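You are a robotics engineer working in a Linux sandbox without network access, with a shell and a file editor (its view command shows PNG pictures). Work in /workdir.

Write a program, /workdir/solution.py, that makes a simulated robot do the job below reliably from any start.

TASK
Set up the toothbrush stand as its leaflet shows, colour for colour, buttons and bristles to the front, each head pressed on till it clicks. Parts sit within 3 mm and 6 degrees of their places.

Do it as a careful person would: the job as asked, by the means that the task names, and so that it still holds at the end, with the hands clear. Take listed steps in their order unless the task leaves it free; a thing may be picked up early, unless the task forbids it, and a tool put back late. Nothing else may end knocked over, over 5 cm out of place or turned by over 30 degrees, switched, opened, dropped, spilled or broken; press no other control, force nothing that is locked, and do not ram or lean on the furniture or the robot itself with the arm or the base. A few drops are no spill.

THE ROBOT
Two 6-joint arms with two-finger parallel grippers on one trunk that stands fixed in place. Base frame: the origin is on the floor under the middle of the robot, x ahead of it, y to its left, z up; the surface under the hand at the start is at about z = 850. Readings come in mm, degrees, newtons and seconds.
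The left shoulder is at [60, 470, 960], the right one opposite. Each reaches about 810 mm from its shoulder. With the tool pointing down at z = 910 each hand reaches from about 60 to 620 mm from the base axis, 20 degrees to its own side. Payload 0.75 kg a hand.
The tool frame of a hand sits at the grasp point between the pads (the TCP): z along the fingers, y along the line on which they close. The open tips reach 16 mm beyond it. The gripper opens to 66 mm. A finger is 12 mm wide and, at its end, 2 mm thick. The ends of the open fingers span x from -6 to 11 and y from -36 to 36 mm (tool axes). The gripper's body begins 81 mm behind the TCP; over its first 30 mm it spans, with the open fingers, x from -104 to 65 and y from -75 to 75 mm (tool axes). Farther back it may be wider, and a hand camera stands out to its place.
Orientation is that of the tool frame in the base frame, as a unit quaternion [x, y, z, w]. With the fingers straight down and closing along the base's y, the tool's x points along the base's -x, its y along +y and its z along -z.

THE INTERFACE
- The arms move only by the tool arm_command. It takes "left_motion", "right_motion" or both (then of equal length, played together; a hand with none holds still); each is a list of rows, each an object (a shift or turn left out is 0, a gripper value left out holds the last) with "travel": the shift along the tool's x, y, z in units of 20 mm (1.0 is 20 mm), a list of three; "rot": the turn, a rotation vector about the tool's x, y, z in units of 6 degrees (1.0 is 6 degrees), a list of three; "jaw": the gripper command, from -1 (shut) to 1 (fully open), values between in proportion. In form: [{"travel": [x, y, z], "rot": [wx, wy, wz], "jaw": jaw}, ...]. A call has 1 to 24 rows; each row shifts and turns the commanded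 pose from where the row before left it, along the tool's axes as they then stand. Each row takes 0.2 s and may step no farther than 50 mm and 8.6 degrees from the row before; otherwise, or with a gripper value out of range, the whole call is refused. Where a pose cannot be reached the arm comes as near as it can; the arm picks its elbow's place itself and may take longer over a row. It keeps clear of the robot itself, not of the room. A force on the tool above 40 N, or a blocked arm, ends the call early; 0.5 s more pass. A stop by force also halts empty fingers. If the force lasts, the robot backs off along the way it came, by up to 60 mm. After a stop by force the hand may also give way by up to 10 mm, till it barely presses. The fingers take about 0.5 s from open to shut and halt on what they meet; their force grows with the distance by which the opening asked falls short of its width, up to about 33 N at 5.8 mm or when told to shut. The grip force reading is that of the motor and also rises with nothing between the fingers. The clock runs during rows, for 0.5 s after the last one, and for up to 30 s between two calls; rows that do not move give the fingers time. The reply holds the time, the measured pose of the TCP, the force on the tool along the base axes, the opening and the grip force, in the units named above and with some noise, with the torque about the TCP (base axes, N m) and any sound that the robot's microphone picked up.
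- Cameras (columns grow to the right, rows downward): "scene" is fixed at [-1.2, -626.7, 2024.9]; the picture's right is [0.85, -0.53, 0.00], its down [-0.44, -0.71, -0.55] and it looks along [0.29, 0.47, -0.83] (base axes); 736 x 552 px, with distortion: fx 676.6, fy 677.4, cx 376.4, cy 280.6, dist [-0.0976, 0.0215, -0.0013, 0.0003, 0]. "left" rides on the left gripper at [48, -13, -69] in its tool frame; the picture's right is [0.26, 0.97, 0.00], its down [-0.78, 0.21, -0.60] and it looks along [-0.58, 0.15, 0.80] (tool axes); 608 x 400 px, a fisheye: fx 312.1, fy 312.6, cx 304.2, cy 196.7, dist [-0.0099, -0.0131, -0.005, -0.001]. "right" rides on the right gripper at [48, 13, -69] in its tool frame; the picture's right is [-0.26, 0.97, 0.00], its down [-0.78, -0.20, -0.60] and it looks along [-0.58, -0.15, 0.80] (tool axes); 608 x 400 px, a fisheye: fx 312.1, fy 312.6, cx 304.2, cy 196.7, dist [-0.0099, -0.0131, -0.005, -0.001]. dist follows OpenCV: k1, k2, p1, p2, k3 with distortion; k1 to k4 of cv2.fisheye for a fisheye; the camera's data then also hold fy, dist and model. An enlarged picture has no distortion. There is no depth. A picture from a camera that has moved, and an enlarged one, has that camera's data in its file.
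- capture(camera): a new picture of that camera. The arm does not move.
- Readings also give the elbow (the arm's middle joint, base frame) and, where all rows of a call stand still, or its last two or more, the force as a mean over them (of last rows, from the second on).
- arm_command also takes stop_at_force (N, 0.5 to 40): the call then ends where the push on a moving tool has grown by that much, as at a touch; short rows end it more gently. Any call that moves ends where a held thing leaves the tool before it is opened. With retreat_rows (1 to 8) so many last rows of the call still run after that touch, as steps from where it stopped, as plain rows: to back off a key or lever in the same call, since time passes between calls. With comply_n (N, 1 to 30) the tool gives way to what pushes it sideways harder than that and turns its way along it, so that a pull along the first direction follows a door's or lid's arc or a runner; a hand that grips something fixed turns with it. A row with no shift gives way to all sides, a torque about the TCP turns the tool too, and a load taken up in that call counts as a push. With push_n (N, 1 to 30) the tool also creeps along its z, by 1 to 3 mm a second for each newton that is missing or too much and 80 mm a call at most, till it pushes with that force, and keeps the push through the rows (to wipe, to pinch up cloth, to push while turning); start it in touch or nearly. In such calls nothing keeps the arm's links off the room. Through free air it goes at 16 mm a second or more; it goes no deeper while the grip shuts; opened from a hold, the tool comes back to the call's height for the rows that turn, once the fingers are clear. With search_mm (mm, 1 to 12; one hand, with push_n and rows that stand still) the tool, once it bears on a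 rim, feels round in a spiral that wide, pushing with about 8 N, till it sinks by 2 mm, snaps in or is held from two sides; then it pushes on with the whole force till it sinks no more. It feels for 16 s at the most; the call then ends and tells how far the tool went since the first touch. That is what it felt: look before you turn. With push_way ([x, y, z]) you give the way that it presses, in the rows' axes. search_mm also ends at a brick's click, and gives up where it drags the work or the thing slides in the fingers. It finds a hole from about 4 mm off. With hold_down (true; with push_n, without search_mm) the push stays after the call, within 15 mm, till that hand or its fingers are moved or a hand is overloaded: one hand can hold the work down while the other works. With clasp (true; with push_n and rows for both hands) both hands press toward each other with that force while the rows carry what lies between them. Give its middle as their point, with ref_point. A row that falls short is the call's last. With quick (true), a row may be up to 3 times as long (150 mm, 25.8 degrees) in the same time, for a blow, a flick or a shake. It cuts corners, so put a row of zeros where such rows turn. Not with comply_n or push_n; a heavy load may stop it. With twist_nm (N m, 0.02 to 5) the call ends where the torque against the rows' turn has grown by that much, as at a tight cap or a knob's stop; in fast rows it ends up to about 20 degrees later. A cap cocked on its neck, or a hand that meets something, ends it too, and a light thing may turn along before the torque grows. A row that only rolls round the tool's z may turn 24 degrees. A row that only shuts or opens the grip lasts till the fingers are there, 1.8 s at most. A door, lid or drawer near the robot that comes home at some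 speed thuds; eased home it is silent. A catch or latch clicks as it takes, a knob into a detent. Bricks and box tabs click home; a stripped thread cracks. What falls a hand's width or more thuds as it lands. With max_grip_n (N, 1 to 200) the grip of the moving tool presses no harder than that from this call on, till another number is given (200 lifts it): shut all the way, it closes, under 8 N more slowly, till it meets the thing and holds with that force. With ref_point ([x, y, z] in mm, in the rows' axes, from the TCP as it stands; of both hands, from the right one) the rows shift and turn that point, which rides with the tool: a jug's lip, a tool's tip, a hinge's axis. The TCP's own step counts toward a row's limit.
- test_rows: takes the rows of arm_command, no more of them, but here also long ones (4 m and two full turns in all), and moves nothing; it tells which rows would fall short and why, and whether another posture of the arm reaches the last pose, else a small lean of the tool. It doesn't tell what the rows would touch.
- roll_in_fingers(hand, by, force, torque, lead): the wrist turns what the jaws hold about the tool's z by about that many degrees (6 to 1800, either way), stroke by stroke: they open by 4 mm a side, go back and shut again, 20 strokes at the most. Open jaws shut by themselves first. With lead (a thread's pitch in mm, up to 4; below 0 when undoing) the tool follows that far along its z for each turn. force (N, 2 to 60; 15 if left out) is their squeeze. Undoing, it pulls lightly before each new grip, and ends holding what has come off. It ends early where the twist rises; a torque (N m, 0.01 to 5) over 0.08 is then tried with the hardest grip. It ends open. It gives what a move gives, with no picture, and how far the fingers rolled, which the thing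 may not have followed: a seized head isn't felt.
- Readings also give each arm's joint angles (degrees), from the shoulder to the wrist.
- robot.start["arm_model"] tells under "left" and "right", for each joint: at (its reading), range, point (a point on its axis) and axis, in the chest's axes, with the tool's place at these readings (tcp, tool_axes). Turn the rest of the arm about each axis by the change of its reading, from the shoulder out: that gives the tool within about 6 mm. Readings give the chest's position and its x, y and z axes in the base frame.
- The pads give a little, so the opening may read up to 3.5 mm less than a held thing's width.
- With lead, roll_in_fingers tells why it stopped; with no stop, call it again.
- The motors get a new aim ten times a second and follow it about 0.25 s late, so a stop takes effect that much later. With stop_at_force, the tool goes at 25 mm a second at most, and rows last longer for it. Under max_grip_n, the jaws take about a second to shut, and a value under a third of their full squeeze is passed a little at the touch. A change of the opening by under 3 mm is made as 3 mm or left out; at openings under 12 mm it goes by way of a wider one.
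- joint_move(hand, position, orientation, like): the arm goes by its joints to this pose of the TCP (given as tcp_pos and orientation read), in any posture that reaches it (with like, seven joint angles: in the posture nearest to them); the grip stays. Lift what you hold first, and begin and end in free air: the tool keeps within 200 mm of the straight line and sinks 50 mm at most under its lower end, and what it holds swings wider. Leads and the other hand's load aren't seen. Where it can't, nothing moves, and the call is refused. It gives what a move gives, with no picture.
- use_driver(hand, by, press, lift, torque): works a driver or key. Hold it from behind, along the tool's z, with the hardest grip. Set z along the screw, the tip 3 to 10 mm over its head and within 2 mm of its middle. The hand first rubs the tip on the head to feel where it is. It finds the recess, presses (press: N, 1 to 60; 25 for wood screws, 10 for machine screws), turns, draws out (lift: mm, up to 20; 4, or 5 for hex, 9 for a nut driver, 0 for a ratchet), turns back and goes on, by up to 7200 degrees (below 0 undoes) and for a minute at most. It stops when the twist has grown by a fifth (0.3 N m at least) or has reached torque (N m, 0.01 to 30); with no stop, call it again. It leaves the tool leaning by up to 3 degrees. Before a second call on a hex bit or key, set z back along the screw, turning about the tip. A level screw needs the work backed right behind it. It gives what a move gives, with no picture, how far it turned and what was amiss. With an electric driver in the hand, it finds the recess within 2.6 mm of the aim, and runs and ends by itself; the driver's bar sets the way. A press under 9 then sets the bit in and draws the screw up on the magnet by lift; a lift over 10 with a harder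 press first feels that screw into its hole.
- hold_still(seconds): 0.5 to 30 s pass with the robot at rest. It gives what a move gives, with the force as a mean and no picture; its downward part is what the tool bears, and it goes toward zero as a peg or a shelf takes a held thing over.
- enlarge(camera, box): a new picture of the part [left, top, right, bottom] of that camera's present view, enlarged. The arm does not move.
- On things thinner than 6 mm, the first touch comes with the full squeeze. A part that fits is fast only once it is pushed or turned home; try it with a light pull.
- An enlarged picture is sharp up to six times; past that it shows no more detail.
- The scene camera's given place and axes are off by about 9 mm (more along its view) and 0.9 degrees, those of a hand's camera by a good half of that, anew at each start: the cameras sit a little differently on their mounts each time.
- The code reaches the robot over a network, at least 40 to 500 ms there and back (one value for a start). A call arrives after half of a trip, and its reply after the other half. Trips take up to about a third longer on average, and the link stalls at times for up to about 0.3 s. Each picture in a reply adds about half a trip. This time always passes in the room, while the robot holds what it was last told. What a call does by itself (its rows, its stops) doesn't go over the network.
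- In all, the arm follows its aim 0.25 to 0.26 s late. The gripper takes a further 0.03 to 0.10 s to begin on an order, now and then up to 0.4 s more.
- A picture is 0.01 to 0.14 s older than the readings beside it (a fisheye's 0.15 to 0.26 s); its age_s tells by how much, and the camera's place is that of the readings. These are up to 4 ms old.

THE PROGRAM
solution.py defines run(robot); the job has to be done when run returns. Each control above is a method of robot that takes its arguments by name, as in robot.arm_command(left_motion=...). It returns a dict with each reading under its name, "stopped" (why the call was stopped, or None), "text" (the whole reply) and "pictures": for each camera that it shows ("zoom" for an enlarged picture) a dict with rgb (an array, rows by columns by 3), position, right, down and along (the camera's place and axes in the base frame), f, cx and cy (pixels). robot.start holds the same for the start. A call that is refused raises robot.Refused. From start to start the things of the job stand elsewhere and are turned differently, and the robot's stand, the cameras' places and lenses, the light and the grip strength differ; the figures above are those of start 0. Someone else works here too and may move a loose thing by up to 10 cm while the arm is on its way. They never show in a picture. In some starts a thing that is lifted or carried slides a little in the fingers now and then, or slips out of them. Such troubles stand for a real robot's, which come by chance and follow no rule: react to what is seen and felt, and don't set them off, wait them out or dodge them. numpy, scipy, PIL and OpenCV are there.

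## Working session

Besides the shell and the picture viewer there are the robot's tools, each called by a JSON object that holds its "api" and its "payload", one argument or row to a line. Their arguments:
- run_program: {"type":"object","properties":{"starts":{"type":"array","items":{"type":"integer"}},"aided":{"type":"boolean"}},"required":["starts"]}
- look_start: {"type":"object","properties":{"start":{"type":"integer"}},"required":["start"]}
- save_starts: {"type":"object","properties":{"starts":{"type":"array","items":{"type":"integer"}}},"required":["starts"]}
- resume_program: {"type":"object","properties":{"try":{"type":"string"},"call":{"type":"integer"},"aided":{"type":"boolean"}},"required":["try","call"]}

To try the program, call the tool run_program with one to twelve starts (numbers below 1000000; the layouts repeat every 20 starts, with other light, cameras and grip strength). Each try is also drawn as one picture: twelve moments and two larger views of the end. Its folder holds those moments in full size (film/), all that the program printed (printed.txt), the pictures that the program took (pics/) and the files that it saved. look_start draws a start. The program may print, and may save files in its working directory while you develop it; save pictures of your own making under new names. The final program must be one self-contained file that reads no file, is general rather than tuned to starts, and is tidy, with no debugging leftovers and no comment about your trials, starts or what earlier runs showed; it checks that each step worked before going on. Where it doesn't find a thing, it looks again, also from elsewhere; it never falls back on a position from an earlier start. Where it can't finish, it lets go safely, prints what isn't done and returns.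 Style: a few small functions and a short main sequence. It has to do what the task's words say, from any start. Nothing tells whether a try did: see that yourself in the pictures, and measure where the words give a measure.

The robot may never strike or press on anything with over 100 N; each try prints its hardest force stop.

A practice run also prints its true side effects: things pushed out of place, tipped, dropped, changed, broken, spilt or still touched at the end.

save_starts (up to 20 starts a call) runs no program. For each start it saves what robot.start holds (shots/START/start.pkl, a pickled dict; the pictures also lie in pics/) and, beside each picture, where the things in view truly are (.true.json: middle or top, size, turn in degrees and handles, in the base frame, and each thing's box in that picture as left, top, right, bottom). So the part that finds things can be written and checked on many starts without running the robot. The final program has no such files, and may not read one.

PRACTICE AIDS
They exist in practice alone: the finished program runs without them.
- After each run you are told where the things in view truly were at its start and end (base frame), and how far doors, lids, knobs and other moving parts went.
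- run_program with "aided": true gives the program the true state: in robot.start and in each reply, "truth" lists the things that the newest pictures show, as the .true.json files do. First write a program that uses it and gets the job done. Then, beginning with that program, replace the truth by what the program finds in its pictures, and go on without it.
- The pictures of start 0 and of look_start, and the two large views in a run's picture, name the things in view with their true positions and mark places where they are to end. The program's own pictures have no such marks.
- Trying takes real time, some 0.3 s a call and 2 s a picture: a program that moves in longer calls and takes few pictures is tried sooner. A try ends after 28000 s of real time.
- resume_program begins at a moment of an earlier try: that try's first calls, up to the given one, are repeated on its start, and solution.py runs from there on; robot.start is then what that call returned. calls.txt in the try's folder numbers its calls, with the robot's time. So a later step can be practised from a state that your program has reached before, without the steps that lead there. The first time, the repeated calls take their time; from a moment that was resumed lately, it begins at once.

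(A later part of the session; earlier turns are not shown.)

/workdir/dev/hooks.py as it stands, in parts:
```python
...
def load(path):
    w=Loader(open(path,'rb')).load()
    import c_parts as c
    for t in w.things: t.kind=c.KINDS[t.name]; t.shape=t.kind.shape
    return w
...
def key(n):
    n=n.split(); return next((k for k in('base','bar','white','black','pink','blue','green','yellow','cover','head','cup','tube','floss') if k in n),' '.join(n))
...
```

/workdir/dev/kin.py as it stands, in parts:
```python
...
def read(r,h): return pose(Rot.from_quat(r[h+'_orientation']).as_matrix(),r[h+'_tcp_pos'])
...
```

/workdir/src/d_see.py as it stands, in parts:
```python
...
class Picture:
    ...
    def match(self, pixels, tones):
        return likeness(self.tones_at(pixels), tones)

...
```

```bash
cd /workdir; cat src/j_pick.py; cat dev/stub.py; cat dev/build.py; cat dev/lg.sh; cat dev/hooks.py
```

```text
from i_base import *  # DEV

# ---------------------------------------------------------------- bringing a part to its place

class Way:
    """How a sort of part is handled.

    It is gripped at one of the heights and tilts, from one of the sides (azimuth: width), at a depth along the fingers.
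    Its fit begins at the height entry over its seat, it is free of all at the height clear, and it is let go at drop.
    """

    def __init__(self, heights, tilts, sides, entry, clear=None, drop=0.0, depth=7.0, aside=((0, 0, 0),) * 2, squeeze=200, play=8, loose=4, turns=False):
        self.heights, self.tilts, self.depth, self.aside, self.squeeze = heights, tilts, depth, aside, squeeze
        self.sides = sides if isinstance(sides, dict) else dict.fromkeys(range(0, 360, 10), sides)
        self.entry, self.clear, self.drop, self.play, self.loose, self.turns = entry, clear or entry, drop, play, loose, turns


WAYS = {"bar": Way([13], range(20, 56, 5), {0: 44, 90: 40, 180: 44, 270: 40}, 4.3, 8, depth=12, aside=((-42, 0, 0), (2.5, 32.5, 3.5))),
        "handle": Way([62, 80, 114], range(30, 71, 5), 27.8, 18, turns=True),
        "ring": Way([4.8], range(20, 56, 5), 22, 9, 29, drop=4, depth=11.5, squeeze=12, play=2),
        "head": Way([16], range(35, 71, 5), 15.3, 20, turns=True),
        "cover": Way([17], range(10, 61, 5), dict.fromkeys(range(0, 360, 90), 20.6), 21.7, depth=9, squeeze=10, loose=22),
        "cup": Way([40, 60], range(30, 71, 5), 53, 7.7, squeeze=10),
        "tube": Way([29], range(40, 71, 5), 30.8, 15.5, squeeze=12, turns=True),
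        "floss": Way([30, 38], range(20, 66, 5), {0: 18, 90: 41.8, 180: 18, 270: 41.8}, 11.4, squeeze=20)}
HOPELESS = 14  # the cost of a grip that won't do
VANTAGES = (0, 45), (0, 45), (20, 60), (-25, 35), (0, 60), (35, 40), (-20, 60)  # turn and tilt of the watching hand, try by try


def upright(T):
    return pose(rz(heading(T[:, 0])), T[:3, 3])


class Job:
    """A part, the arm that brings it and its seat: on a host or, with no host, a spot in the room."""

    def __init__(self, world, arm, thing, host, seat):
        self.world, self.arm, self.thing, self.host, self.seat = world, arm, thing, host, seat
        self.way, self.helper, self.origin = WAYS[thing.name.split()[-1]], world.other(arm), thing.pose
        self.cost = self.plan()

    @property
    def goal(self):
        return self.host.pose @ self.seat if self.host else self.seat

    @property
    def snaps(self):
        return self.thing.shape is HEAD and self.host is not None

    @property
    def unclicked(self):
        return self.snaps and not self.arm.clicked

    def loosen_host(self, amount):
        if self.host:
            self.host.loosen(amount, amount)

    def hand(self, height):
        """The tool's pose that holds the part at a height over its seat."""
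        return self.goal @ shift(z=height) @ inv(self.thing.local)

    def plan(self):
        """Choose the grip, and the turn of the part in its seat, that suit both ends of the way best."""
        world, arm, thing, way = self.world, self.arm, self.thing, self.way
        ends = upright(thing.pose), self.goal @ shift(z=way.drop)
        hosts = [self.host, world.base] if self.host else []
        others = world.obstacles([world.left, world.right, thing, *hosts])

        def grip(height, tilt, side):
            return pose(rz(side * DEG)) @ aimed(way.aside[side % 180 > 0] + height * UP, 0, tilt * DEG) @ shift(-2.3, 0, -way.depth)

        @functools.cache
        def posture(end, *hold):
            T = ends[end] @ grip(*hold)
            path = [arm.reach(P) for P in (T, T @ shift(z=-20), T @ shift(z=-45), shift(z=way.clear - way.drop + 10) @ T)]
            return path, np.inf if any(q is None for q in path) else 3 * max(map(strain, path)) ** 2

        @functools.cache
        def crowding(end, width, *hold):
            path = posture(end, *hold)[0]
            own = [(thing.shape, ends[end])] + [(host.shape, host.pose) for host in hosts]
            near, far = world.room(arm, path[:3], width, own).min(), world.room(arm, path, width, others, floor=0).min()
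            return 3 * np.exp(-near / 2) + 5 * np.exp(-far / 5)

        choices = []
        for height, tilt, side in itertools.product(way.heights, way.tilts, way.sides):
            for turn in range(0, 360, round(thing.kind.period / DEG) or 10):
                holds = (0, height, tilt, side), (1, height, tilt, (side + turn) % 360)
                failures = sum(hand is arm and abs(wrap(side - s, 360)) < 15 for hand, s in thing.failed_grips)
                choices.append((sum(posture(*h)[1] for h in holds) + ((tilt - np.mean(way.tilts)) / 40) ** 2 + failures, holds, turn))
        best = HOPELESS, None, 0
        for cost, holds, turn in sorted(choices):
            if cost > best[0]:
                break
            width = min(way.sides[holds[0][3]] + MARGIN, 66)
            best = min(best, (cost + sum(crowding(h[0], width, *h[1:]) for h in holds), holds, turn), key=lambda b: b[0])
        self.chosen = best  # DEV
        if best[1]:
            self.side = best[1][0][3]
            self.grip, self.width = grip(*best[1][0][1:]), way.sides[self.side]
            self.seat = self.seat @ pose(rz(best[2] * DEG))
        return best[0]

    def grasp(self):
        """Come up to the part along the fingers, looking on the way, and shut them on it."""
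        world, arm, thing = self.world, self.arm, self.thing
        world.park(self.helper)
        arm.jaws(self.width + MARGIN)
        world.move(arm, upright(thing.pose) @ self.grip @ shift(z=-45))
        for back in (22, 0):
            if world.look(arm).seen[thing] is False and not thing.placed:
                raise Lost(f"the {thing.name} has moved")
            arm.settle(upright(thing.pose) @ self.grip @ shift(z=-back), 1 + back / 10)
        arm.jaws(0, max_grip_n=self.way.squeeze)
        note("grip", arm.width, self.width)  # DEV
        if not -6 < arm.width - self.width < 4:
            raise Lost(f"the fingers missed the {thing.name}")
        thing.attach(arm.tool)
        arm.held, arm.clicked, thing.placed = thing, False, False
        thing.loosen(1, 1.5)

    def follow_held(self):
        """See how the part sits in the fingers."""
        if self.arm.width < self.width - 6:
            raise Lost(f"the {self.thing.name} has slipped out")
        self.thing.slip(0.15)
        self.world.look(self.arm)

    def off(self):
        """Where the part's foot is, from its seat."""
        return self.thing.pose[:3, 3] - self.goal[:3, 3]

    def twist(self):
        return wrap(heading((inv(self.goal) @ self.thing.pose)[:, 0]), self.thing.kind.period or 1e-9)

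    def funnel(self, height):
        """Where the foot should be at a height: on a slope that leads into the fit."""
        aside = self.arm.slope(self.hand(self.way.entry))[:2] * max(height - self.way.entry - 1, 0)
        return np.r_[aside * min(1, self.way.play / (norm(aside) + 1e-9)), height]

    def over(self, height):
        return shift(*self.funnel(height)) @ self.hand(0)

    def watch(self, point):
        """Enlarged views of a point from both hands: those of them that show the part."""
        self.arm.tool.forget(0.7, doubt(0.8, 0.3))
        self.thing.loosen(0.3, (0.8, 0.8, 0.6))
        self.loosen_host(0.2)
        views = [self.world.look(arm, point, 25 + self.thing.shape.high[0]) for arm in (self.arm, self.helper)]
        note("rel", offset(self.goal, self.thing.pose) / doubt(1, 1))  # DEV
        return [view for view in views if view.seen[self.thing]]

    def watch_mouth(self):
        return self.watch(apply(self.goal, (self.way.entry + 4) * UP))

    def watch_face(self):
        views = self.watch(apply(self.thing.pose, 0.72 * self.thing.shape.high[2] * UP))
        for view in views if self.way.turns else []:
            view.find_turn(self.thing)
        return views

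    def bring(self):
        arm = self.arm
        arm.follow(arm.line(shift(z=35) @ arm.tool.pose))
        self.follow_held()
        note("held", offset(inv(self.grip), self.thing.local) / doubt(1, 1))  # DEV
        self.world.move(arm, self.over(self.way.clear + 24))

    def post_helper(self, turn, tilt):
        """Have the other hand watch the seat from the side."""
        azimuth = heading(self.arm.tool.pose[:, 2]) + (self.arm.side * 90 + turn) * DEG
        mouth = apply(self.goal, self.way.entry * UP)
        self.world.visit(self.helper, self.world.viewpoints(self.helper, mouth, 250, azimuth, tilt * DEG, [self.thing, self.host]))

    def lower(self, height, step, patience=np.inf):
        """Come down to a height in steps; false if the part stays behind by more than patience."""
        lag, trace = 0, []
        for _ in range(20):
            now = self.off()
            if now[2] <= height or lag > patience:
                break
            aside = (self.funnel(now[2] - step) - self.funnel(now[2]) + 0.6 * (self.funnel(now[2]) - now)) * (1, 1, 0)
            self.arm.slide(aside * (now[2] > self.way.entry - self.way.loose) - step * UP)
            lag = max(lag + step + self.off()[2] - now[2], 0) * (now[2] < self.way.entry + 2.5)
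            trace.append(rz(-self.arm.q[0]) @ self.off() - self.way.entry * UP)  # DEV
        note("lower", *trace)  # DEV
        return self.off()[2] <= height

    def enter(self):
        """Lower the part from over its seat; true if it goes in. A head is faced first, as it would turn its handle along."""
        world, arm, way = self.world, self.arm, self.way
        arm.tool.forget(0.7, doubt(0.8, 0.3))
        self.follow_held()
        if world.look(self.helper).seen[world.base] is False and self.host:
            see_base(world, self.helper)
            world.park(self.helper)
            world.move(arm, self.over(way.clear + 24))
            self.post_helper(*VANTAGES[0])
        if self.snaps:
            self.align()
        arm.follow(arm.line(self.over(way.clear + 16), 3))
        self.lower(way.entry + 9, 4)
        self.watch_mouth()
        if not self.lower(way.entry - 3.3, 2.5, 8):
            return False
        self.lower(12 if self.snaps else way.drop + 2.5, 3.5, 7)
        note("down", offset(self.goal, self.thing.pose) / doubt(1, 1), arm.force)  # DEV
        return self.is_in()

    def is_in(self):
        if self.goal[2, 3] > TABLE + 100:
            self.loosen_host(0.6)
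        return bool(self.watch_mouth()) and norm(self.off()[:2]) < 6 and self.off()[2] < (16 if self.snaps else self.way.drop + 4.2)

    def align(self):
        """Turn the part, at the height where it is, to face the front."""
        for _ in range(3):
            self.thing.loosen(0.3, (0.5, 0.5, 2))
            self.watch_face()
            if abs(self.twist()) < 1.8 * DEG:
                return
            self.arm.follow(self.arm.line(self.over(self.off()[2]), 3), free=False)

    def press(self):
        """Push straight down, harder and harder, till it clicks."""
        arm, q = self.arm, self.arm.q
        point, aim, trim, start = self.thing.pose[:3, 3], arm.aim, np.zeros(6), arm.tool.pose
        for force in (5, 10, 14, 18, 22, 26, 30):
            trim += 0.7 * (arm.joints(shift(z=arm.tool.pose[2, 3] - start[2, 3]) @ start) - arm.q)
            done = arm.clicked or arm.send(arm.rows(np.linspace(arm.aim, aim + arm.give(q, -force * UP, point) + trim, 4)[1:]) + [{}])
            note("press", force, offset(self.goal, self.thing.pose) / doubt(1, 1), arm.force, arm.width)  # DEV
            if arm.clicked or not done or self.off()[2] < -4:
                break
        arm.send(arm.rows(np.linspace(arm.aim, arm.q - arm.sag(arm.q) + arm.bias, 6)[1:]) + [{}])

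    def seat_it(self):
        """Face or press the part as its sort needs; true if it may be let go."""
        if not self.snaps:
            if self.way.turns and self.host:
                self.align()
            return True
        self.thing.loosen(0.2, (0.3, 0.3, 1))
        self.watch_face()
        if abs(self.twist()) > 4.5 * DEG:
            return False
        self.lower(2.5, 3.5, 7)
        self.press()
        return self.arm.clicked or self.is_in()

    def release(self):
        arm, thing = self.arm, self.thing
        arm.follow([arm.q], free=False)
        arm.jaws(self.width + MARGIN)
        thing.reset(self.host, self.seat @ pose(rz(self.twist()), 4 * UP * self.unclicked), doubt(1.5, (2.5, 2.5, 3)))
        arm.held, thing.placed = None, self.host is not None
        arm.follow(arm.line(arm.tool.pose @ shift(z=-50)))
        self.loosen_host(0.4)

    def insert(self, is_in=False):
        for vantage in VANTAGES:
            self.post_helper(*vantage)
            if (is_in or self.enter()) and self.seat_it():
                return self.release()
            note("AGAIN")  # DEV
            self.arm.follow(self.arm.line(self.over(self.way.clear + 24)))
            self.thing.slip(0.25)
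            is_in = False
        raise Stuck(f"the {self.thing.name} doesn't go in")

    def sits(self):
        """Look whether the part sits as it should."""
        seen = self.world.look(self.arm).seen[self.thing]
        seen = bool(self.watch_face()) or seen
        note("END", self.thing.name, seen, self.arm.clicked, offset(self.goal, self.thing.pose) / doubt(1, 1))  # DEV
        note("truth", self)  # DEV
        if self.snaps and self.arm.clicked:
            return True
        if not seen:
            raise Lost(f"the {self.thing.name} isn't in its place")
        return not self.snaps and norm(self.off()) < 2.4 and abs(self.twist()) < 3.5 * DEG and lean(inv(self.goal) @ self.thing.pose) < 4 * DEG

    def check(self):
        """Take the part again and set it right as long as it doesn't sit well; a head is then pressed by its neck."""
        if self.unclicked:
            self.grip, self.width = shift(z=11) @ self.grip, 13
        for _ in range(3 if self.snaps else 2):
            if self.sits():
                return
            self.grasp()
            self.post_helper(*VANTAGES[0])
            self.watch_mouth()
            self.arm.follow(self.arm.line(self.hand(9 if self.snaps else self.off()[2]), 3), free=False)
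            self.insert(is_in=True)
        if not self.sits() and self.snaps:
            raise Lost("the head hasn't clicked")

    def give_up(self):
        """Open the hand and draw it back from a part that isn't where it should be."""
        arm, thing = self.arm, self.thing
        arm.jaws(self.width + MARGIN)
        arm.held, thing.placed = None, False
        thing.attach(None)
        arm.follow(arm.line(shift(z=15) @ arm.tool.pose @ shift(z=-40)))

    def put_back(self):
        self.host, self.seat = None, upright(self.origin)
        self.world.park(self.helper)
        self.world.move(self.arm, self.over(self.way.clear + 24))
        self.insert()

    def do(self):
        """True if the part got to its seat; if not, the hand is empty again."""
        note("plan", self.thing.name, self.arm.hand, round(self.cost, 1), self.chosen[1:])  # DEV
        try:
            self.grasp()
            self.bring()
            self.insert()
            if self.host:
                self.check()
            note("mark", self.world, self.thing.name)  # DEV
            return True
        except Stuck as trouble:
            print(f"Once more: {trouble}.")
            note("LOST", trouble)  # DEV
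            self.thing.failed_grips.append((self.arm, self.side))
            if self.arm.held and not isinstance(trouble, Lost):
                self.put_back()
            elif isinstance(trouble, Lost) or self.thing.placed and self.unclicked:
                self.give_up()
            return self.thing.placed
import os; os.environ['OMP_NUM_THREADS']=os.environ['OPENBLAS_NUM_THREADS']='1'
import sys; sys.path[:0]=['/workdir/dev','/workdir/src']
import hooks,traceback,k_main
RESUME=None
def run(robot):
    try: k_main.run(hooks.restore(robot,RESUME) if RESUME else hooks.Rec(robot))
    except Exception as e:
        note('FAIL',traceback.format_exc()); print('FAIL',repr(e))
"joins the sources into one file"
import glob,re,sys
HEAD=open('/workdir/src/_head.txt').read()
out=HEAD
for f in sorted(glob.glob('/workdir/src/[a-z]_*.py')):
    s=''.join(l for l in open(f) if not l.rstrip().endswith('# DEV')).strip('\n')
    out+=('\n\n\n' if not f.endswith('a_geo.py') else '')+s
out=re.sub(r'\n{4,}','\n\n\n',out)+'\n'
assert 'note(' not in out.replace('self.note(','').replace('def note(','')
compile(out,'x','exec'); open(sys.argv[1],'w').write(out); print(len(out.splitlines()),'lines')
#!/bin/bash
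# lg.sh RUN pattern
for d in /workdir/runs/$1*; do echo "== $(basename $d) $(tail -1 $d/printed.txt | cut -c1-150)"; grep -E "$2" $d/log.txt | cut -c1-${3:-170}; done
"""dev hooks: note() calls in the sources end up here"""
import builtins,os,pickle,time,sys
sys.path[:0]=['/workdir/src']
import numpy as np, cv2
cv2.setNumThreads(1)
from d_see import *
np.set_printoptions(precision=1,suppress=True,linewidth=220)
LOG=[]; S=dict(live=False,n=0,calls=0,fits=[],truth=None)
def say(*a):
    if S['live']:
        with open('log.txt','a') as f: print(f"[{S['calls']}]",*a,file=f)
def overlay(view):
    im=np.ascontiguousarray(view.picture.rgb[...,::-1])
    for t in view.things:
        if not t.known or norm(t.middle-view.pose[:3,3])>520: continue
        o=Outline(t.shape,inv(view.pose)@t.pose,view.picture,view.screens(t),300)
        if len(o.points)==0: continue
        m,tr=o.misses(1.5)
        for u,mm,tt in list(zip(o.pixels,m,tr))[::2]:
            cv2.circle(im,tuple(np.round(u*16).astype(int)),9,(0,255,0) if abs(mm)<1.3 and tt>.3 else (255,0,255),-1,cv2.LINE_AA,4)
    return im
def short(n): return ''.join(w[:4] if i==0 else w[0].upper() for i,w in enumerate(n.split()))
def note(tag,*a):
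    if not S['live']: LOG.append((tag,*a)); return
    if tag=='world': return S.get('world')
    if tag in('track','find'):
        v,t,f=a
        if f.length: S['fits'].append(f"{'?' if tag=='find' else ''}{short(getattr(t,'name','jaws'))} {f.edges:.2f}/{f.colour:.2f}/s{f.share:.1f}/z{f.surprise:.0f}".replace('0.','.'))
    elif tag=='view':
        S['n']+=1; v=a[0]; os.makedirs('ov',exist_ok=True); cv2.imwrite(f"ov/{S['n']:03d}.jpg",overlay(v),[1,88])
        say(f"view {S['n']} {v.arm.hand[0]}",' '.join(S['fits'])); S['fits']=[]
    elif tag=='follow':
        arm,q,free=a; d=arm.place(arm.q)[:3,3]-arm.place(q)[:3,3]
        say('  go',arm.place(q)[:3,3].round(),'miss',d,'dq',np.array2string((arm.q-q)/DEG,precision=2),'F',arm.force.round(),'w',arm.width,'' if free else 'contact')
    elif tag=='truth':
        j=a[0]; TR=S['seen']
        def tp(t):
            c=[x for x in TR if x['k']==key(t.name)]
            if not c: return None
            x=min(c,key=lambda x:norm(np.array(x['centre'])-t.middle)); return x
        x,b,h=tp(j.thing),tp(j.world.base),tp(j.host)
        if x and b:
            B=pose(rz(b['yaw']*DEG),(*b['centre'][:2],850)); per=j.thing.kind.period/DEG or 1e-9
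            E=inv(j.world.base.pose)@j.thing.pose
            say('TRUE',j.thing.name,'at',apply(inv(B),x['centre']),'yaw %.0f'%wrap(x['yaw']-b['yaw'],per),'tilt',x['tilt'],'| est',apply(E,j.thing.shape.middle),'yaw %.1f'%wrap(heading(E[:,0])/DEG,per),'age',S['calls']-x['call'])
    elif tag in('mark','shot'):
        w=a[0]; r=w.robot; objs=[w,w.left,w.right]
        for o in objs: o.robot=None
        for arm in objs[1:]: arm.lens.cache={}; arm.lens.light=arm.lens.tones=arm.lens.smooth=arm.lens.rgb=None
        os.makedirs('st',exist_ok=True); Saver(open(f"st/{'v' if tag=='shot' else ''}{S['calls']}.pkl",'wb')).dump(w)
        for o in objs: o.robot=r
        if tag=='mark': say('MARK',*a[1:],'cpu %.0f'%time.process_time())
    else: say(tag,*a)
builtins.note=note
def fixed():
    import c_parts as c
    d={('shape',n):k.shape for n,k in c.KINDS.items()}; d.update({('kind',n):k for n,k in c.KINDS.items()}); d['collar',]=c.COLLAR; d['leaflet',]=c.LEAFLET
    return d
class Saver(pickle.Pickler):
    def persistent_id(s,o):
        if type(o).__name__ in('Shape','Kind'): return next((k for k,v in fixed().items() if v is o),('none',))
class Loader(pickle.Unpickler):
    def persistent_load(s,k): return fixed().get(k)
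def load(path):
    w=Loader(open(path,'rb')).load()
    import c_parts as c
    for t in w.things: t.kind=c.KINDS[t.name]; t.shape=t.kind.shape
    return w
def shot(run,call):
    "the world before the picture of that call, and its view"
    import glob,json,f_world
    run=glob.glob(f'/workdir/runs/{run}*')[0]; w=load(f'{run}/st/v{call}.pkl'); d=pickle.load(open(f'{run}/st/p{call}.pkl','rb'))
    d['rgb']=cv2.imdecode(d['rgb'],1); return w,f_world.View(w,getattr(w,d['hand']),d)
def key(n):
    n=n.split(); return next((k for k in('base','bar','white','black','pink','blue','green','yellow','cover','head','cup','tube','floss') if k in n),' '.join(n))
S['seen']=[]
def spy(truth):
    "keeps the newest true places and logs what has moved"
    truth=truth['things'] if isinstance(truth,dict) else truth
    for t in truth:
        if 'centre' not in t: continue
        t=dict(t,k=key(t['name']),call=S['calls']); same=[x for x in S['seen'] if x['k']==t['k']]
        d=lambda x:norm(np.subtract(x['centre'],t['centre'])); old=min(same,key=d) if same else None
        if old and (d(old)<12 or t['k'] not in('head','cover')): S['seen'].remove(old)
        if old and (d(old)>3 or abs(t['tilt']-old['tilt'])>3 or abs(wrap(t['yaw']-old['yaw'],360))>3): S.setdefault('moves',[]).append(f"{t['k']} {t['centre']} y{t['yaw']:.0f} t{t['tilt']} d{d(old):.0f}".replace('.0',''))
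        S['seen'].append(t)
    if S.get('moves'): say('  spy','; '.join(S.pop('moves')))
class Rec:
    "wraps robot: counts and logs calls"
    def __init__(s,robot,calls=0):
        s._r=robot; s.start=robot.start; s.Refused=robot.Refused; s.f=open('log.pkl','wb'); S.update(live=True,calls=calls)
    def __getattr__(s,name):
        def call(**kw):
            r=getattr(s._r,name)(**kw); S['calls']+=1
            for p in (r.get('pictures') or {}).values():
                os.makedirs('st',exist_ok=True); pickle.dump({**p,'hand':kw.get('camera'),'rgb':cv2.imencode('.png',p['rgb'])[1]},open(f"st/p{S['calls']}.pkl",'wb'))
            if r.get('truth') and r.get('pictures'): spy(r['truth'])
            d={k:v for k,v in r.items() if k not in('pictures','scene','left','right','zoom')}
            pickle.dump((name,kw,d),s.f); s.f.flush()
            extra=[l for l in r['text'].splitlines() if any(w in l.lower() for w in('sound','click','thud','heard'))]
            if r['stopped'] or extra: say('!!',name,r['stopped'],*extra)
            return r
        return call
def restore(robot,path):
    w=load(path); robot=Rec(robot,int(os.path.basename(path)[:-4].lstrip('v')))
    for o in(w,w.left,w.right): o.robot=robot
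    for t in w.things: t.__dict__.setdefault('failed_grips',[])
    S['world']=w
    return robot
```

```bash
cd /workdir; dev/lg.sh 043 "yaws|TRUE (head|[a-z]* handle)|MARK trued" 140
```

```text
== 043_start40 The stand is set up.
[349] TRUE pink handle at [ 64.  28. 104.] yaw -1 tilt 0 | est [ 63.9  27.3 104.5] yaw -1.2 age 0
[397] TRUE white handle at [-65.  29. 104.] yaw 1 tilt 0 | est [-64.9  28.3 104.3] yaw 2.4 age 0
[443] TRUE black handle at [  0.  29. 104.] yaw -1 tilt 0 | est [ -0.1  28.  104.7] yaw 0.6 age 0
[652] TRUE head at [-65.  27. 205.] yaw -1 tilt 0 | est [-65.4  26.9 205.5] yaw 0.9 age 0
[710] TRUE head at [  0.  26. 205.] yaw 3 tilt 1 | est [ -1.1  26.5 205.4] yaw 3.3 age 0
[767] TRUE head at [  0.  27. 205.] yaw 3 tilt 0 | est [ 64.6  26.7 205.2] yaw 5.7 age 0
[775] yaws white handle [2.3 2.6]
[783] yaws black handle [-0.4  2.6]
[791] yaws pink handle [-0.8  2.6]
[791] MARK trued cpu 171
== 043_start46 Not in place: head
[305] TRUE pink handle at [ 64.2  28.6 104. ] yaw 0 tilt 0 | est [ 64.5  27.8 104.5] yaw -2.1 age 0
[354] TRUE white handle at [-66.2  27.7 104. ] yaw -1 tilt 0 | est [-65.6  26.8 104. ] yaw -0.6 age 0
[413] TRUE black handle at [ -1.   28.1 104. ] yaw -1 tilt 0 | est [ -0.7  28.3 104.7] yaw -0.7 age 0
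[619] TRUE head at [-65.4  25.6 205. ] yaw -2 tilt 1 | est [-65.7  26.2 205.8] yaw -0.7 age 0
[688] TRUE head at [-65.4  25.6 205. ] yaw -2 tilt 0 | est [ -0.2  26.5 205.9] yaw 0.7 age 0
[757] TRUE head at [ 66.   26.5 205. ] yaw 1 tilt 1 | est [ 64.5  26.4 205.4] yaw 0.5 age 0
[766] yaws white handle [ -1.6 -10. ]
[793] yaws black handle [-2.1 -2.5]
[801] yaws pink handle [-2.  -0.5]
[801] MARK trued cpu 182
== 043_start49 Not in place: cup, tube, floss, cover, cover
[322] TRUE pink handle at [ 65.1  28.3 104. ] yaw 1 tilt 0 | est [ 64.9  27.2 104.7] yaw 0.1 age 0
[369] TRUE white handle at [-65.   27.7 104. ] yaw 2 tilt 0 | est [-66.1  27.6 104.9] yaw 2.9 age 0
[418] TRUE black handle at [  0.  28. 104.] yaw 2 tilt 0 | est [ -0.8  27.8 104.6] yaw 0.7 age 0
[625] TRUE head at [-65.   26.7 205. ] yaw 4 tilt 0 | est [-66.2  26.4 205.5] yaw 5.0 age 0
[679] TRUE head at [  0.1  27.  205. ] yaw 1 tilt 1 | est [ -1.1  26.1 205.4] yaw -0.8 age 0
[736] TRUE head at [  0.1  27.  205. ] yaw 1 tilt 0 | est [ 64.1  25.8 205.4] yaw 1.1 age 0
[745] yaws white handle [2.4 6.9]
[774] yaws black handle [ 2.1 37.6]
[803] yaws pink handle [-0.3  2.5]
[803] MARK trued cpu 189
== 043_start50 Not in place: head, head
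[515] TRUE pink handle at [ 65.9  28.2 104. ] yaw 1 tilt 0 | est [ 65.3  27.8 104.7] yaw -0.0 age 0
[564] TRUE white handle at [-65.1  28.1 104. ] yaw 2 tilt 0 | est [-65.4  27.9 104.2] yaw 1.8 age 0
[622] TRUE black handle at [  0.3  27.2 104. ] yaw -2 tilt 0 | est [ -0.9  27.2 104.7] yaw -0.2 age 0
[826] TRUE head at [-65.3  26.2 205. ] yaw 0 tilt 1 | est [-65.9  26.3 205.3] yaw 0.9 age 0
[877] TRUE head at [  0.2  26.2 205. ] yaw 2 tilt 0 | est [ -1.3  25.9 205.4] yaw 2.0 age 0
[934] TRUE head at [ -0.8  26.3 205. ] yaw 2 tilt 0 | est [ 64.2  26.8 205.3] yaw 1.3 age 0
[942] yaws white handle [ 2.9 -6.7]
[950] yaws black handle [-3.6 -0.9]
[975] yaws pink handle [-1.1  0.5]
[975] MARK trued cpu 183
== 043_start51 Not in place: head, head
[191] TRUE pink handle at [ 64.6  28.4 104. ] yaw 1 tilt 0 | est [ 64.4  27.6 104.6] yaw 1.3 age 0
[239] TRUE white handle at [-65.6  28.6 104. ] yaw 1 tilt 0 | est [-66.1  27.8 104.5] yaw 1.4 age 0
[289] TRUE black handle at [  0.5  29.1 104. ] yaw -1 tilt 0 | est [ -0.7  27.9 104.4] yaw -1.4 age 0
[488] TRUE head at [-64.5  26.7 205. ] yaw 6 tilt 1 | est [-65.7  25.9 205.9] yaw 4.3 age 0
[590] TRUE head at [  0.6  27.1 205. ] yaw 0 tilt 1 | est [ -0.8  25.9 205.7] yaw 1.9 age 0
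[693] TRUE head at [ -0.4  27.  205. ] yaw 0 tilt 0 | est [ 62.9  26.3 205.6] yaw 3.4 age 0
[701] yaws white handle [2.1 7.1]
[731] yaws black handle [-0.3  2.2]
[739] yaws pink handle [-0.1  2.1]
[739] MARK trued cpu 238
== 043_start52 The stand is set up.
[313] TRUE pink handle at [ 65.9  28.  104. ] yaw -1 tilt 0 | est [ 65.1  27.6 104.2] yaw 2.0 age 0
[362] TRUE white handle at [-65.2  27.7 104. ] yaw -1 tilt 0 | est [-65.5  27.2 103.8] yaw 0.1 age 0
[407] TRUE black handle at [ -0.1  28.4 104. ] yaw -2 tilt 0 | est [ -0.6  27.3 104.4] yaw 0.0 age 0
[612] TRUE head at [-64.4  26.6 205. ] yaw -2 tilt 1 | est [-65.3  26.4 205.1] yaw -3.1 age 0
[671] TRUE head at [  0.6  26.3 205. ] yaw -1 tilt 0 | est [  0.4  26.3 205. ] yaw -1.5 age 0
[730] TRUE head at [  0.6  26.3 205. ] yaw -1 tilt 0 | est [ 64.5  27.5 204.9] yaw -1.3 age 0
[738] yaws white handle [-0.6 -9.8]
[770] yaws black handle [0.8 2.2]
[779] yaws pink handle [-2.6 -2.4]
[779] MARK trued cpu 186
== 043_start54 Not in place: cup, tube, floss, cover, cover
[328] TRUE pink handle at [ 65.2  27.3 104. ] yaw 1 tilt 0 | est [ 65.4  27.4 104.6] yaw 2.9 age 0
[377] TRUE white handle at [-64.4  27.9 104. ] yaw 2 tilt 0 | est [-64.9  28.  104.5] yaw 0.0 age 0
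[483] TRUE black handle at [ -1.2  27.3 104. ] yaw -1 tilt 0 | est [ -1.1  27.2 104.5] yaw -1.8 age 0
[729] TRUE head at [201.3  -8.1  43. ] yaw -29 tilt 0 | est [-65.3  26.7 205.1] yaw 1.3 age 0
[788] TRUE head at [ -0.3  26.2 205. ] yaw -3 tilt 0 | est [ -1.3  26.6 205.1] yaw -4.5 age 0
[850] TRUE head at [ 66.1  26.2 205. ] yaw 8 tilt 1 | est [ 65.2  26.7 205.5] yaw 7.7 age 0
[859] yaws white handle [1.4 1.9]
[867] yaws black handle [  -3.1 -164.3]
[875] yaws pink handle [-4.3  2.5]
[875] MARK trued cpu 184
== 043_start55 Not in place: head
[201] TRUE pink handle at [ 65.5  26.9 104. ] yaw 2 tilt 0 | est [ 65.   26.8 104.3] yaw 0.7 age 0
[245] TRUE white handle at [-64.5  29.1 104. ] yaw 1 tilt 0 | est [-64.6  27.6 104. ] yaw -0.1 age 0
[289] TRUE black handle at [  0.5  28.  104. ] yaw -3 tilt 0 | est [ -0.4  27.9 104.4] yaw -0.1 age 0
[494] TRUE head at [-64.5  27.1 205. ] yaw -4 tilt 1 | est [-65.6  26.6 205. ] yaw -0.8 age 0
[555] TRUE head at [-64.5  27.1 205. ] yaw -4 tilt 0 | est [ -1.3  27.  205.1] yaw -3.7 age 0
[616] TRUE head at [ 65.5  25.9 205. ] yaw 2 tilt 1 | est [ 64.   27.2 205.3] yaw 2.5 age 0
[624] yaws white handle [2.4 0.7]
[632] yaws black handle [-1.1 -4. ]
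[660] yaws pink handle [0.9 3.7]
[682] MARK trued cpu 194
```

```bash
cd /workdir; awk -F'[][]' '$2>=789 && $2<=851' runs/043_start54/log.txt | cut -c1-200 | grep -v "^\[[0-9]*\]   go" ; echo; awk -F'[][]' '$2>=430 && $2<=489' runs/043_start51/log.txt | cut -c1-200 | grep -v "^\[[0-9]*\]   go"
```

```text
[793] view 229 r base .96/.86/s.4/z1 bar .99/.29/s.4/z0 blacH .97/.70/s.4/z1 pinkH .98/.80/s.2/z0 tube .95/.71/s.6/z1 cup .96/.77/s.3/z1 head .84/.80/s1.0/z1 flos 1.00/.49/s.2/z0 cove 1.00/.73/s1.0/z1
[793] plan head right 1.9 (((0, 16, 45, 80), (1, 16, 45, 80)), 0)
[796] view 230 r tube .99/.84/s.3/z0 cup 1.00/.50/s.1/z1 head .86/.78/s1.0/z1 cove 1.00/.74/s.6/z1 cove .95/.36/s.6/z0 cove .99/.42/s.3/z0
[799] view 231 r tube .92/.85/s.1/z1 cup 1.00/.39/s.2/z1 head .80/.53/s1.0/z1 cove 1.00/.77/s.4/z1 cove .65/.84/s.3/z0 cove .68/.75/s.2/z0
[803] grip 13.7 15.3
[805]   spy head [364, -232, 930] y-77 t0 d37
[805] view 232 r tube .98/.88/s.4/z0 cup 1.00/.63/s.1/z1 head .77/.28/s.9/z1 flos .96/.47/s.3/z0 cove .96/.77/s1.0/z0 cove .99/.75/s.6/z1
[805] held [-0.3  0.6  0.1  1.2  0.2 -1.1]
[810]   spy head [393, -40, 1103] y-81 t0 d68
[810] view 233 r pinkH .93/.47/s.1/z0 tube .98/.70/s.5/z1 cup .92/.73/s1.0/z0 head .73/.62/s.8/z1 head .77/.33/s.8/z1 flos .93/.35/s1.0/z1 cove 1.00/.70/s.7/z0 cove 1.00/.84/s.5/z0 greeR 1.00/.47/s.1/
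[811] slid head 0.67 0.69 0.96 [ 2.3 -0.3 -1.4 -0.2 -1.9  0. ]
[811] view 234 l pinkH .98/.55/s.4/z0 cup .90/.78/s1.0/z1 head .93/.76/s.2/z1 head .92/.91/s.9/z1 head .67/.81/s.7/z1 cove .93/.54/s1.0/z1 cove .93/.61/s1.0/z0 greeR .99/.69/s.8/z0
[812] view 235 r head .77/.24/s.7/z2
[813] view 236 l head .92/.85/s.7/z3
[813] rel [ 7.5  6.  48.7 -0.   0.   2.6]
[813] turn head 0.0 38.0 29.0
[813] turn head 4.0 52.0 13.0
[815] view 237 r head .80/.31/s.8/z1
[816] view 238 l head .93/.87/s.6/z1
[816] rel [ 8.7  5.4 49.8  0.6 -0.1 -1.8]
[816] turn head 0.0 50.0 38.0
[816] turn head 0.0 49.0 21.0
[821] lower [-2.6 -3.8 12.7] [-1.9 -2.  11.6] [-1.6 -1.7  9.7] [-1.5 -0.9  6.2]
[822]   spy head [386, -35, 1080] y-83 t1 d25
[822] view 239 r pinkH .92/.58/s.3/z1 cup .96/.67/s.2/z1 head .94/.39/s.1/z1 greeR .94/.76/s.9/z1
[823] view 240 l pinkH .88/.43/s.2/z1 head .82/.89/s.8/z1 head .96/.90/s.2/z1 cove .98/.41/s.2/z0 cove .86/.79/s1.0/z4 greeR .95/.78/s.9/z1
[823] rel [ 2.1 -0.4 25.3  1.2  0.7 -0.8]
[829] lower [-1.2 -0.1  5. ] [-0.7  0.4  4.6] [-0.   0.6  3.3] [0.1 0.6 1.1] [ 0.4  0.7 -1.9] [ 0.3  0.6 -5. ]
[832] lower [ 0.8 -0.2 -6.1] [ 1.5 -1.3 -7.6] [ 2.2 -1.4 -8.9]
[832] down [-1.3  2.3 11.1  2.5  1.3 -0.5] [1.  2.7 7.6]
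[833]   spy head [387, -32, 1066] y-82 t3 d14
[833] view 241 r pinkH .91/.76/s.2/z2 cup .96/.50/s.1/z0 head .98/.33/s.3/z1 greeR .98/.71/s.9/z1
[834] view 242 l pinkH .92/.64/s.2/z2 head .81/.89/s.8/z1 head .94/.88/s.3/z2 cove 1.00/.31/s.2/z0 cove .89/.79/s1.0/z2 greeR .91/.82/s.9/z1
[834] rel [ 0.3  0.7 11.   3.   1.5 -0.6]
[835] view 243 r head .84/.27/s.8/z1
[836] view 244 l head .93/.78/s.2/z1 head .85/.88/s.6/z0
[836] rel [ 0.1  0.5 11.1  3.   1.6  1. ]
[836] turn head 0.0 54.0 43.0
[836] turn head 0.0 35.0 20.0
[840] lower [  0.1  -0.1 -11.9] [  0.8  -0.9 -13.2] [  0.1  -1.1 -13.2] [  0.7  -1.4 -13.3]
[841] press 5 [ 1.3 -0.5  4.2  3.5  2.2  1. ] [-2.2 -2.1 12.6] 13.3
[842] press 10 [ 0.1 -0.6  2.8  3.5  2.4  1.3] [ 0.  -0.9 18. ] 13.3
[843] !! arm_command None heard: snap
[843] press 14 [ 0.2 -0.1 -0.7  3.2  2.2  1.5] [-0.7 -0.9 21.8] 13.3
[848]   spy head [387, -33, 1055] y-76 t1 d11
[848] view 245 r pinkH .93/.50/s.2/z2 tube .91/.56/s1.0/z0 cup .87/.75/s1.0/z1 head .86/.95/s.4/z2 head .88/.81/s.5/z0 head .78/.82/s1.0/z1 flos .98/.46/s1.0/z0 cove .82/.54/s.7/z0 cove 1.00/.69/s.8/z
[849] view 246 r head .83/.75/s.8/z2
[850] view 247 l head .87/.80/s.4/z1 head .85/.94/s.7/z4
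[850] rel [-0.2 -0.   0.5  0.3  1.5  3.4]
[850] turn head 8.0 66.0 52.0
[850] turn head -8.0 40.0 12.0
[850] END head True True [-0.3  0.   0.6  0.4  1.5  6.6]
[850] TRUE head at [ 66.1  26.2 205. ] yaw 8 tilt 1 | est [ 65.2  26.7 205.5] yaw 7.7 age 0
[850] MARK head cpu 164

[430] view 140 l base .88/.84/s.3/z1 bar .93/.90/s.2/z1 whitH .92/.90/s.6/z1 blacH .92/.79/s.4/z1 pinkH .97/.84/s.2/z1 cup 1.00/.84/s.3/z1 blueR .95/.47/s.9/z1 yellR .99/.80/s.6/z0
[431] view 141 r whitH .76/.82/s.4/z2 blueR .98/.33/s.9/z1
[431] rel [ 0.2  0.2  0.   0.1  0.1 -0.1]
[431] END blue ring True False [ 0.2  0.2  0.   0.1  0.1 -0.1]
[431] TRUE blue ring at [-64.6  28.7 162. ] yaw -0 tilt 0 | est [-66.   27.6 162.9] yaw 0.0 age 0
[431] MARK blue ring cpu 105
[434] view 142 r base .92/.94/s.6/z1 bar .98/.60/s.5/z0 whitH .95/.86/s.2/z0 blacH 1.00/.55/s.2/z0 pinkH .92/.81/s.2/z0 tube .96/.71/s.9/z2 cup .87/.60/s.9/z1 head .91/.82/s1.0/z1 head .91/.82/s1.0/z1
[435] view 143 r cup .90/.38/s.2/z4 head .81/.79/s1.0/z2
[435] turn head 0.0 56.0 28.0
[437] view 144 r head .81/.80/s1.0/z1 base .90/.91/s.4/z1 bar .96/.70/s.4/z0 blacH 1.00/.48/s.2/z0 pinkH .97/.86/s.2/z0 tube .94/.64/s.8/z1 cup .92/.89/s.7/z1 head .92/.86/s.9/z1 head .87/.81/s1.0/z1 
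[438] view 145 r cup .86/.86/s.2/z2 head 1.00/.50/s.0/z0 head .83/.69/s1.0/z2 flos .88/.39/s.3/z1
[438] turn head -4.0 57.0 10.0
[440] view 146 r head .84/.72/s1.0/z1 bar .98/.81/s.3/z0 pinkH .98/.85/s.3/z0 tube .92/.62/s.9/z1 cup .88/.91/s.1/z0 head .80/.82/s1.0/z1 head .86/.88/s1.0/z1 head .91/.83/s1.0/z0 flos .95/.80/s.9/z1 
[441] view 147 r head 1.00/.50/s.0/z0 head .80/.73/s1.0/z2 flos .96/.90/s.3/z4 cove .87/.84/s.6/z2
[441] turn head 0.0 61.0 32.0
[441] plan head left 1.9 (((0, 16, 45, 80), (1, 16, 45, 80)), 0)
[446] view 148 l head .84/.74/s1.0/z1 base .96/.86/s.1/z2 pinkH .92/.53/s.1/z1 tube 1.00/.61/s.1/z1 cup .98/.76/s.5/z1 head .84/.79/s1.0/z1 head .81/.90/s.2/z0 head .96/.95/s.2/z1 flos .83/.67/s.2/z0 
[448] view 149 l base .96/.75/s.1/z1 tube 1.00/.69/s.1/z0 cup 1.00/.75/s.5/z1 head .83/.74/s1.0/z1 head .92/.92/s.2/z0 head .91/.94/s.2/z0 flos .72/.70/s.5/z0 cove .95/.61/s.5/z0
[450] grip 13.8 15.3
[452]   spy head [322, -138, 921] y-106 t0 d28
[452] view 150 l base .97/.49/s.1/z1 tube .91/.73/s.5/z2 cup .98/.82/s.3/z1 head .81/.60/s.5/z1 head .95/.91/s.4/z1 head .98/.94/s.3/z1 cove 1.00/.88/s.3/z0
[452] held [-0.1 -0.3 -0.4 -0.6  0.1 -0.9]
[455]   spy head [343, 125, 1102] y-89 t0 d320
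[455] view 151 l whitH .96/.48/s.1/z1 blacH .92/.56/s.1/z1 cup .95/.39/s.3/z1 head .78/.56/s.5/z2 blueR .97/.56/s.3/z1 yellR 1.00/.50/s.1/z0 greeR .97/.62/s.3/z0
[456] view 152 r whitH .91/.72/s.5/z1 blacH .75/.41/s.2/z0 head .77/.81/s.8/z1 blueR .92/.54/s.9/z1 yellR .95/.73/s.6/z0
[457] view 153 l head .96/.40/s.3/z0
[458] view 154 r head .81/.83/s.7/z1
[458] rel [-2.2 -5.4 47.6 -0.1 -0.  -1.1]
[458] turn head 0.0 30.0 26.0
[458] turn head 0.0 68.0 34.0
[461] lower [-0.8 -1.6 13.8] [-1.8 -1.8  8.3]
[462]   spy head [346, 123, 1082] y-88 t1 d20
[462] slid head 0.71 0.23 1.05 [-0.4  7.2  0.1 20.1 -5.9  0.5]
[462] view 155 l whitH .89/.49/s.3/z2 head .71/.73/s.1/z1 blueR .97/.24/s.9/z1
[463] view 156 r whitH .83/.66/s.3/z1 head .93/.81/s.1/z1 blueR .93/.34/s.9/z2
[463] rel [-0.8 -2.3 27.2  0.3  0.   0.2]
[467] lower [ 0.4 -2.2  4.8] [ 1.2 -2.6  1.7] [-0.  -1.  -1.5] [-0.8 -0.3 -4.4]
[470] lower [-0.2  0.6 -5.7] [ 0.5  1.  -6.5] [ 1.4  1.9 -7.4]
[470] down [ 0.3  2.3 12.6  1.4 -0.5 -0.6] [-0.2 -0.9  7.3]
[471]   spy head [349, 123, 1068] y-88 t2 d14
[471] view 157 l whitH .89/.61/s.2/z1 head .87/.62/s.2/z1 blueR .92/.29/s.9/z3
[472] view 158 r whitH .77/.79/s.2/z2 head .89/.89/s.3/z2 blueR .84/.38/s.9/z2
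[472] rel [ 0.5  0.  12.5  2.1 -0.3 -0.7]
[473] view 159 l head .87/.34/s.5/z1
[474] view 160 r head .75/.78/s.6/z2
[474] rel [ 0.4 -0.  12.4  2.1 -0.1  0.5]
[474] turn head 0.0 33.0 23.0
[474] turn head 4.0 48.0 16.0
[478] lower [ 0.4 -0.3 -9.2] [  0.3  -0.8 -12.4] [  1.4  -0.2 -13.6] [  2.1   0.  -14.2]
[479] press 5 [ 1.4  0.   4.2  2.5 -0.9  0.6] [-0.2 -0.7 16.5] 13.8
[480] press 10 [ 1.1 -0.1  4.   2.5 -1.   0.7] [-2.9  1.6 19.2] 13.8
[481] !! arm_command None heard: snap
[481] press 14 [ 1.1 -0.6 -0.7  2.  -0.6  0.8] [-1.8  1.1 21.1] 13.8
[486]   spy head [348, 122, 1055] y-87 t1 d13
[486] view 161 l whitH .97/.75/s.2/z1 blacH .94/.60/s.3/z2 pinkH .99/.80/s.3/z1 cup 1.00/.50/s.2/z1 head .63/.76/s1.0/z1 blueR .93/.34/s.7/z1 yellR .99/.38/s.9/z1 greeR .99/.46/s.9/z0
[487] view 162 l head .61/.71/s.8/z1
[488] view 163 r head .76/.78/s.9/z2
[488] rel [ 0.6 -0.   0.1  1.2 -0.2  3.6]
[488] turn head 0.0 50.0 20.0
[488] turn head 4.0 63.0 12.0
[488] END head True True [ 0.6 -0.   0.1  1.2 -0.2  3.6]
[488] TRUE head at [-64.5  26.7 205. ] yaw 6 tilt 1 | est [-65.7  25.9 205.9] yaw 4.3 age 0
[488] MARK head cpu 127
```

```bash
cd /workdir; ls runs | tail -30; cat > tmp/y1.py <<'E'
import sys,glob,pickle,re,numpy as np
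sys.path[:0]=['/workdir/dev']
from hooks import key
def calls(d):
    f=open(d+'/log.pkl','rb')
    while 1:
        try: yield pickle.load(f)
        except EOFError: return
w=lambda a:(a+180)%360-180
for r in sys.argv[1:]:
  for d in sorted(glob.glob(f'/workdir/runs/{r}*')):
    L=open(d+'/log.txt').read().splitlines()
    C=list(calls(d)); print('==',d[-12:])
    T={}
    for i,(n,kw,rep) in enumerate(C):
        t=rep.get('truth')
        if t and n in('capture','enlarge'): T[i+1]=[x for x in (t['things'] if isinstance(t,dict) else t) if 'centre' in x]
    st=[int(re.match(r'\[(\d+)',l)[1]) for l in L if 'plan head' in l]; en=[int(re.match(r'\[(\d+)',l)[1]) for l in L if 'MARK head' in l]
    sn=[int(re.match(r'\[(\d+)',l)[1]) for l in L if 'snap' in l]
    for k,b in enumerate(en):
        a=max(s for s in st if s<b); col=('white','black','pink')[k]
        by=[x['yaw'] for c in T if c<=b for x in T[c] if key(x['name'])=='base'][-1]
        hp=[x for c in T if c<=b for x in T[c] if key(x['name'])==col][-1]['centre']
        out=[]
        for c in range(a,b+1):
            if c in sn: out.append('SNAP')
            if c not in T: continue
            h=[x for x in T[c] if key(x['name'])=='head' and np.hypot(*np.subtract(x['centre'],hp)[:2])<20 and x['centre'][2]>1000]
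            H=[x for x in T[c] if key(x['name'])==col]
            s=(f"{h[0]['centre'][2]-1055:.0f}:{w(h[0]['yaw']-by):.0f}t{h[0]['tilt']}" if h else '')+(f"/H{w(H[0]['yaw']-by):.0f}" if H else '')
            if h and (not out or s.split('/')[0]!=out[-1].split('/')[0] or H and 'H' not in out[-1]): out.append(s)
        print(col,b,' '.join(out))
E
python tmp/y1.py 043
```

```text
039_start4
040_start22
040_start24
040_start27
040_start30
040_start31
040_start35
040_start36
040_start39
041_start22
041_start24
041_start27
041_start30
041_start36
041_start39
042_start21
042_start23
042_start25
042_start28
042_start30
042_start33
042_start38
043_start40
043_start46
043_start49
043_start50
043_start51
043_start52
043_start54
043_start55
== /043_start40
white 652 46:0t1/H1 29:0t0/H1 13:0t2/H1 SNAP 0:-1t0/H1
black 710 50:2t2/H-1 26:2t2/H-1 10:2t2/H-1 9:2t2/H-1 SNAP 0:3t1/H-1
pink 767 SNAP
== /043_start46
white 619 47:0t0/H-1 23:0t0/H-1 12:-1t1/H-1 SNAP 0:-2t1/H-1
black 688 SNAP
pink 757 45:-2t0/H0 24:0t0/H0 42:0t0/H0 43:0t0/H0 25:0t1/H0 10:0t0/H0 SNAP 0:1t1/H0
== /043_start49
white 625 45:1t0/H2 46:1t0/H2 28:0t0/H2 11:1t1/H2 10:1t1/H2 SNAP 0:4t0/H3
black 679 46:0t0/H2 23:0t0/H2 10:1t1/H2 SNAP 0:1t1/H2
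pink 736 SNAP
== /043_start50
white 826 47:0t1/H4 27:0t1/H4 9:0t1/H4 8:0t1/H4 SNAP 0:0t1/H4
black 877 47:1t1/H-2 27:1t1/H-2 12:2t0/H-2 SNAP 0:2t0/H-2
pink 934 SNAP
== /043_start51
white 488 47:4t0/H1 27:5t1/H1 13:5t2/H1 SNAP 0:6t1/H1
black 533 
pink 590 SNAPTraceback (most recent call last):
  File "/workdir/tmp/y1.py", line 21, in <module>
    a=max(s for s in st if s<b); col=('white','black','pink')[k]
                                     ~~~~~~~~~~~~~~~~~~~~~~~~^^^
IndexError: tuple index out of range
```

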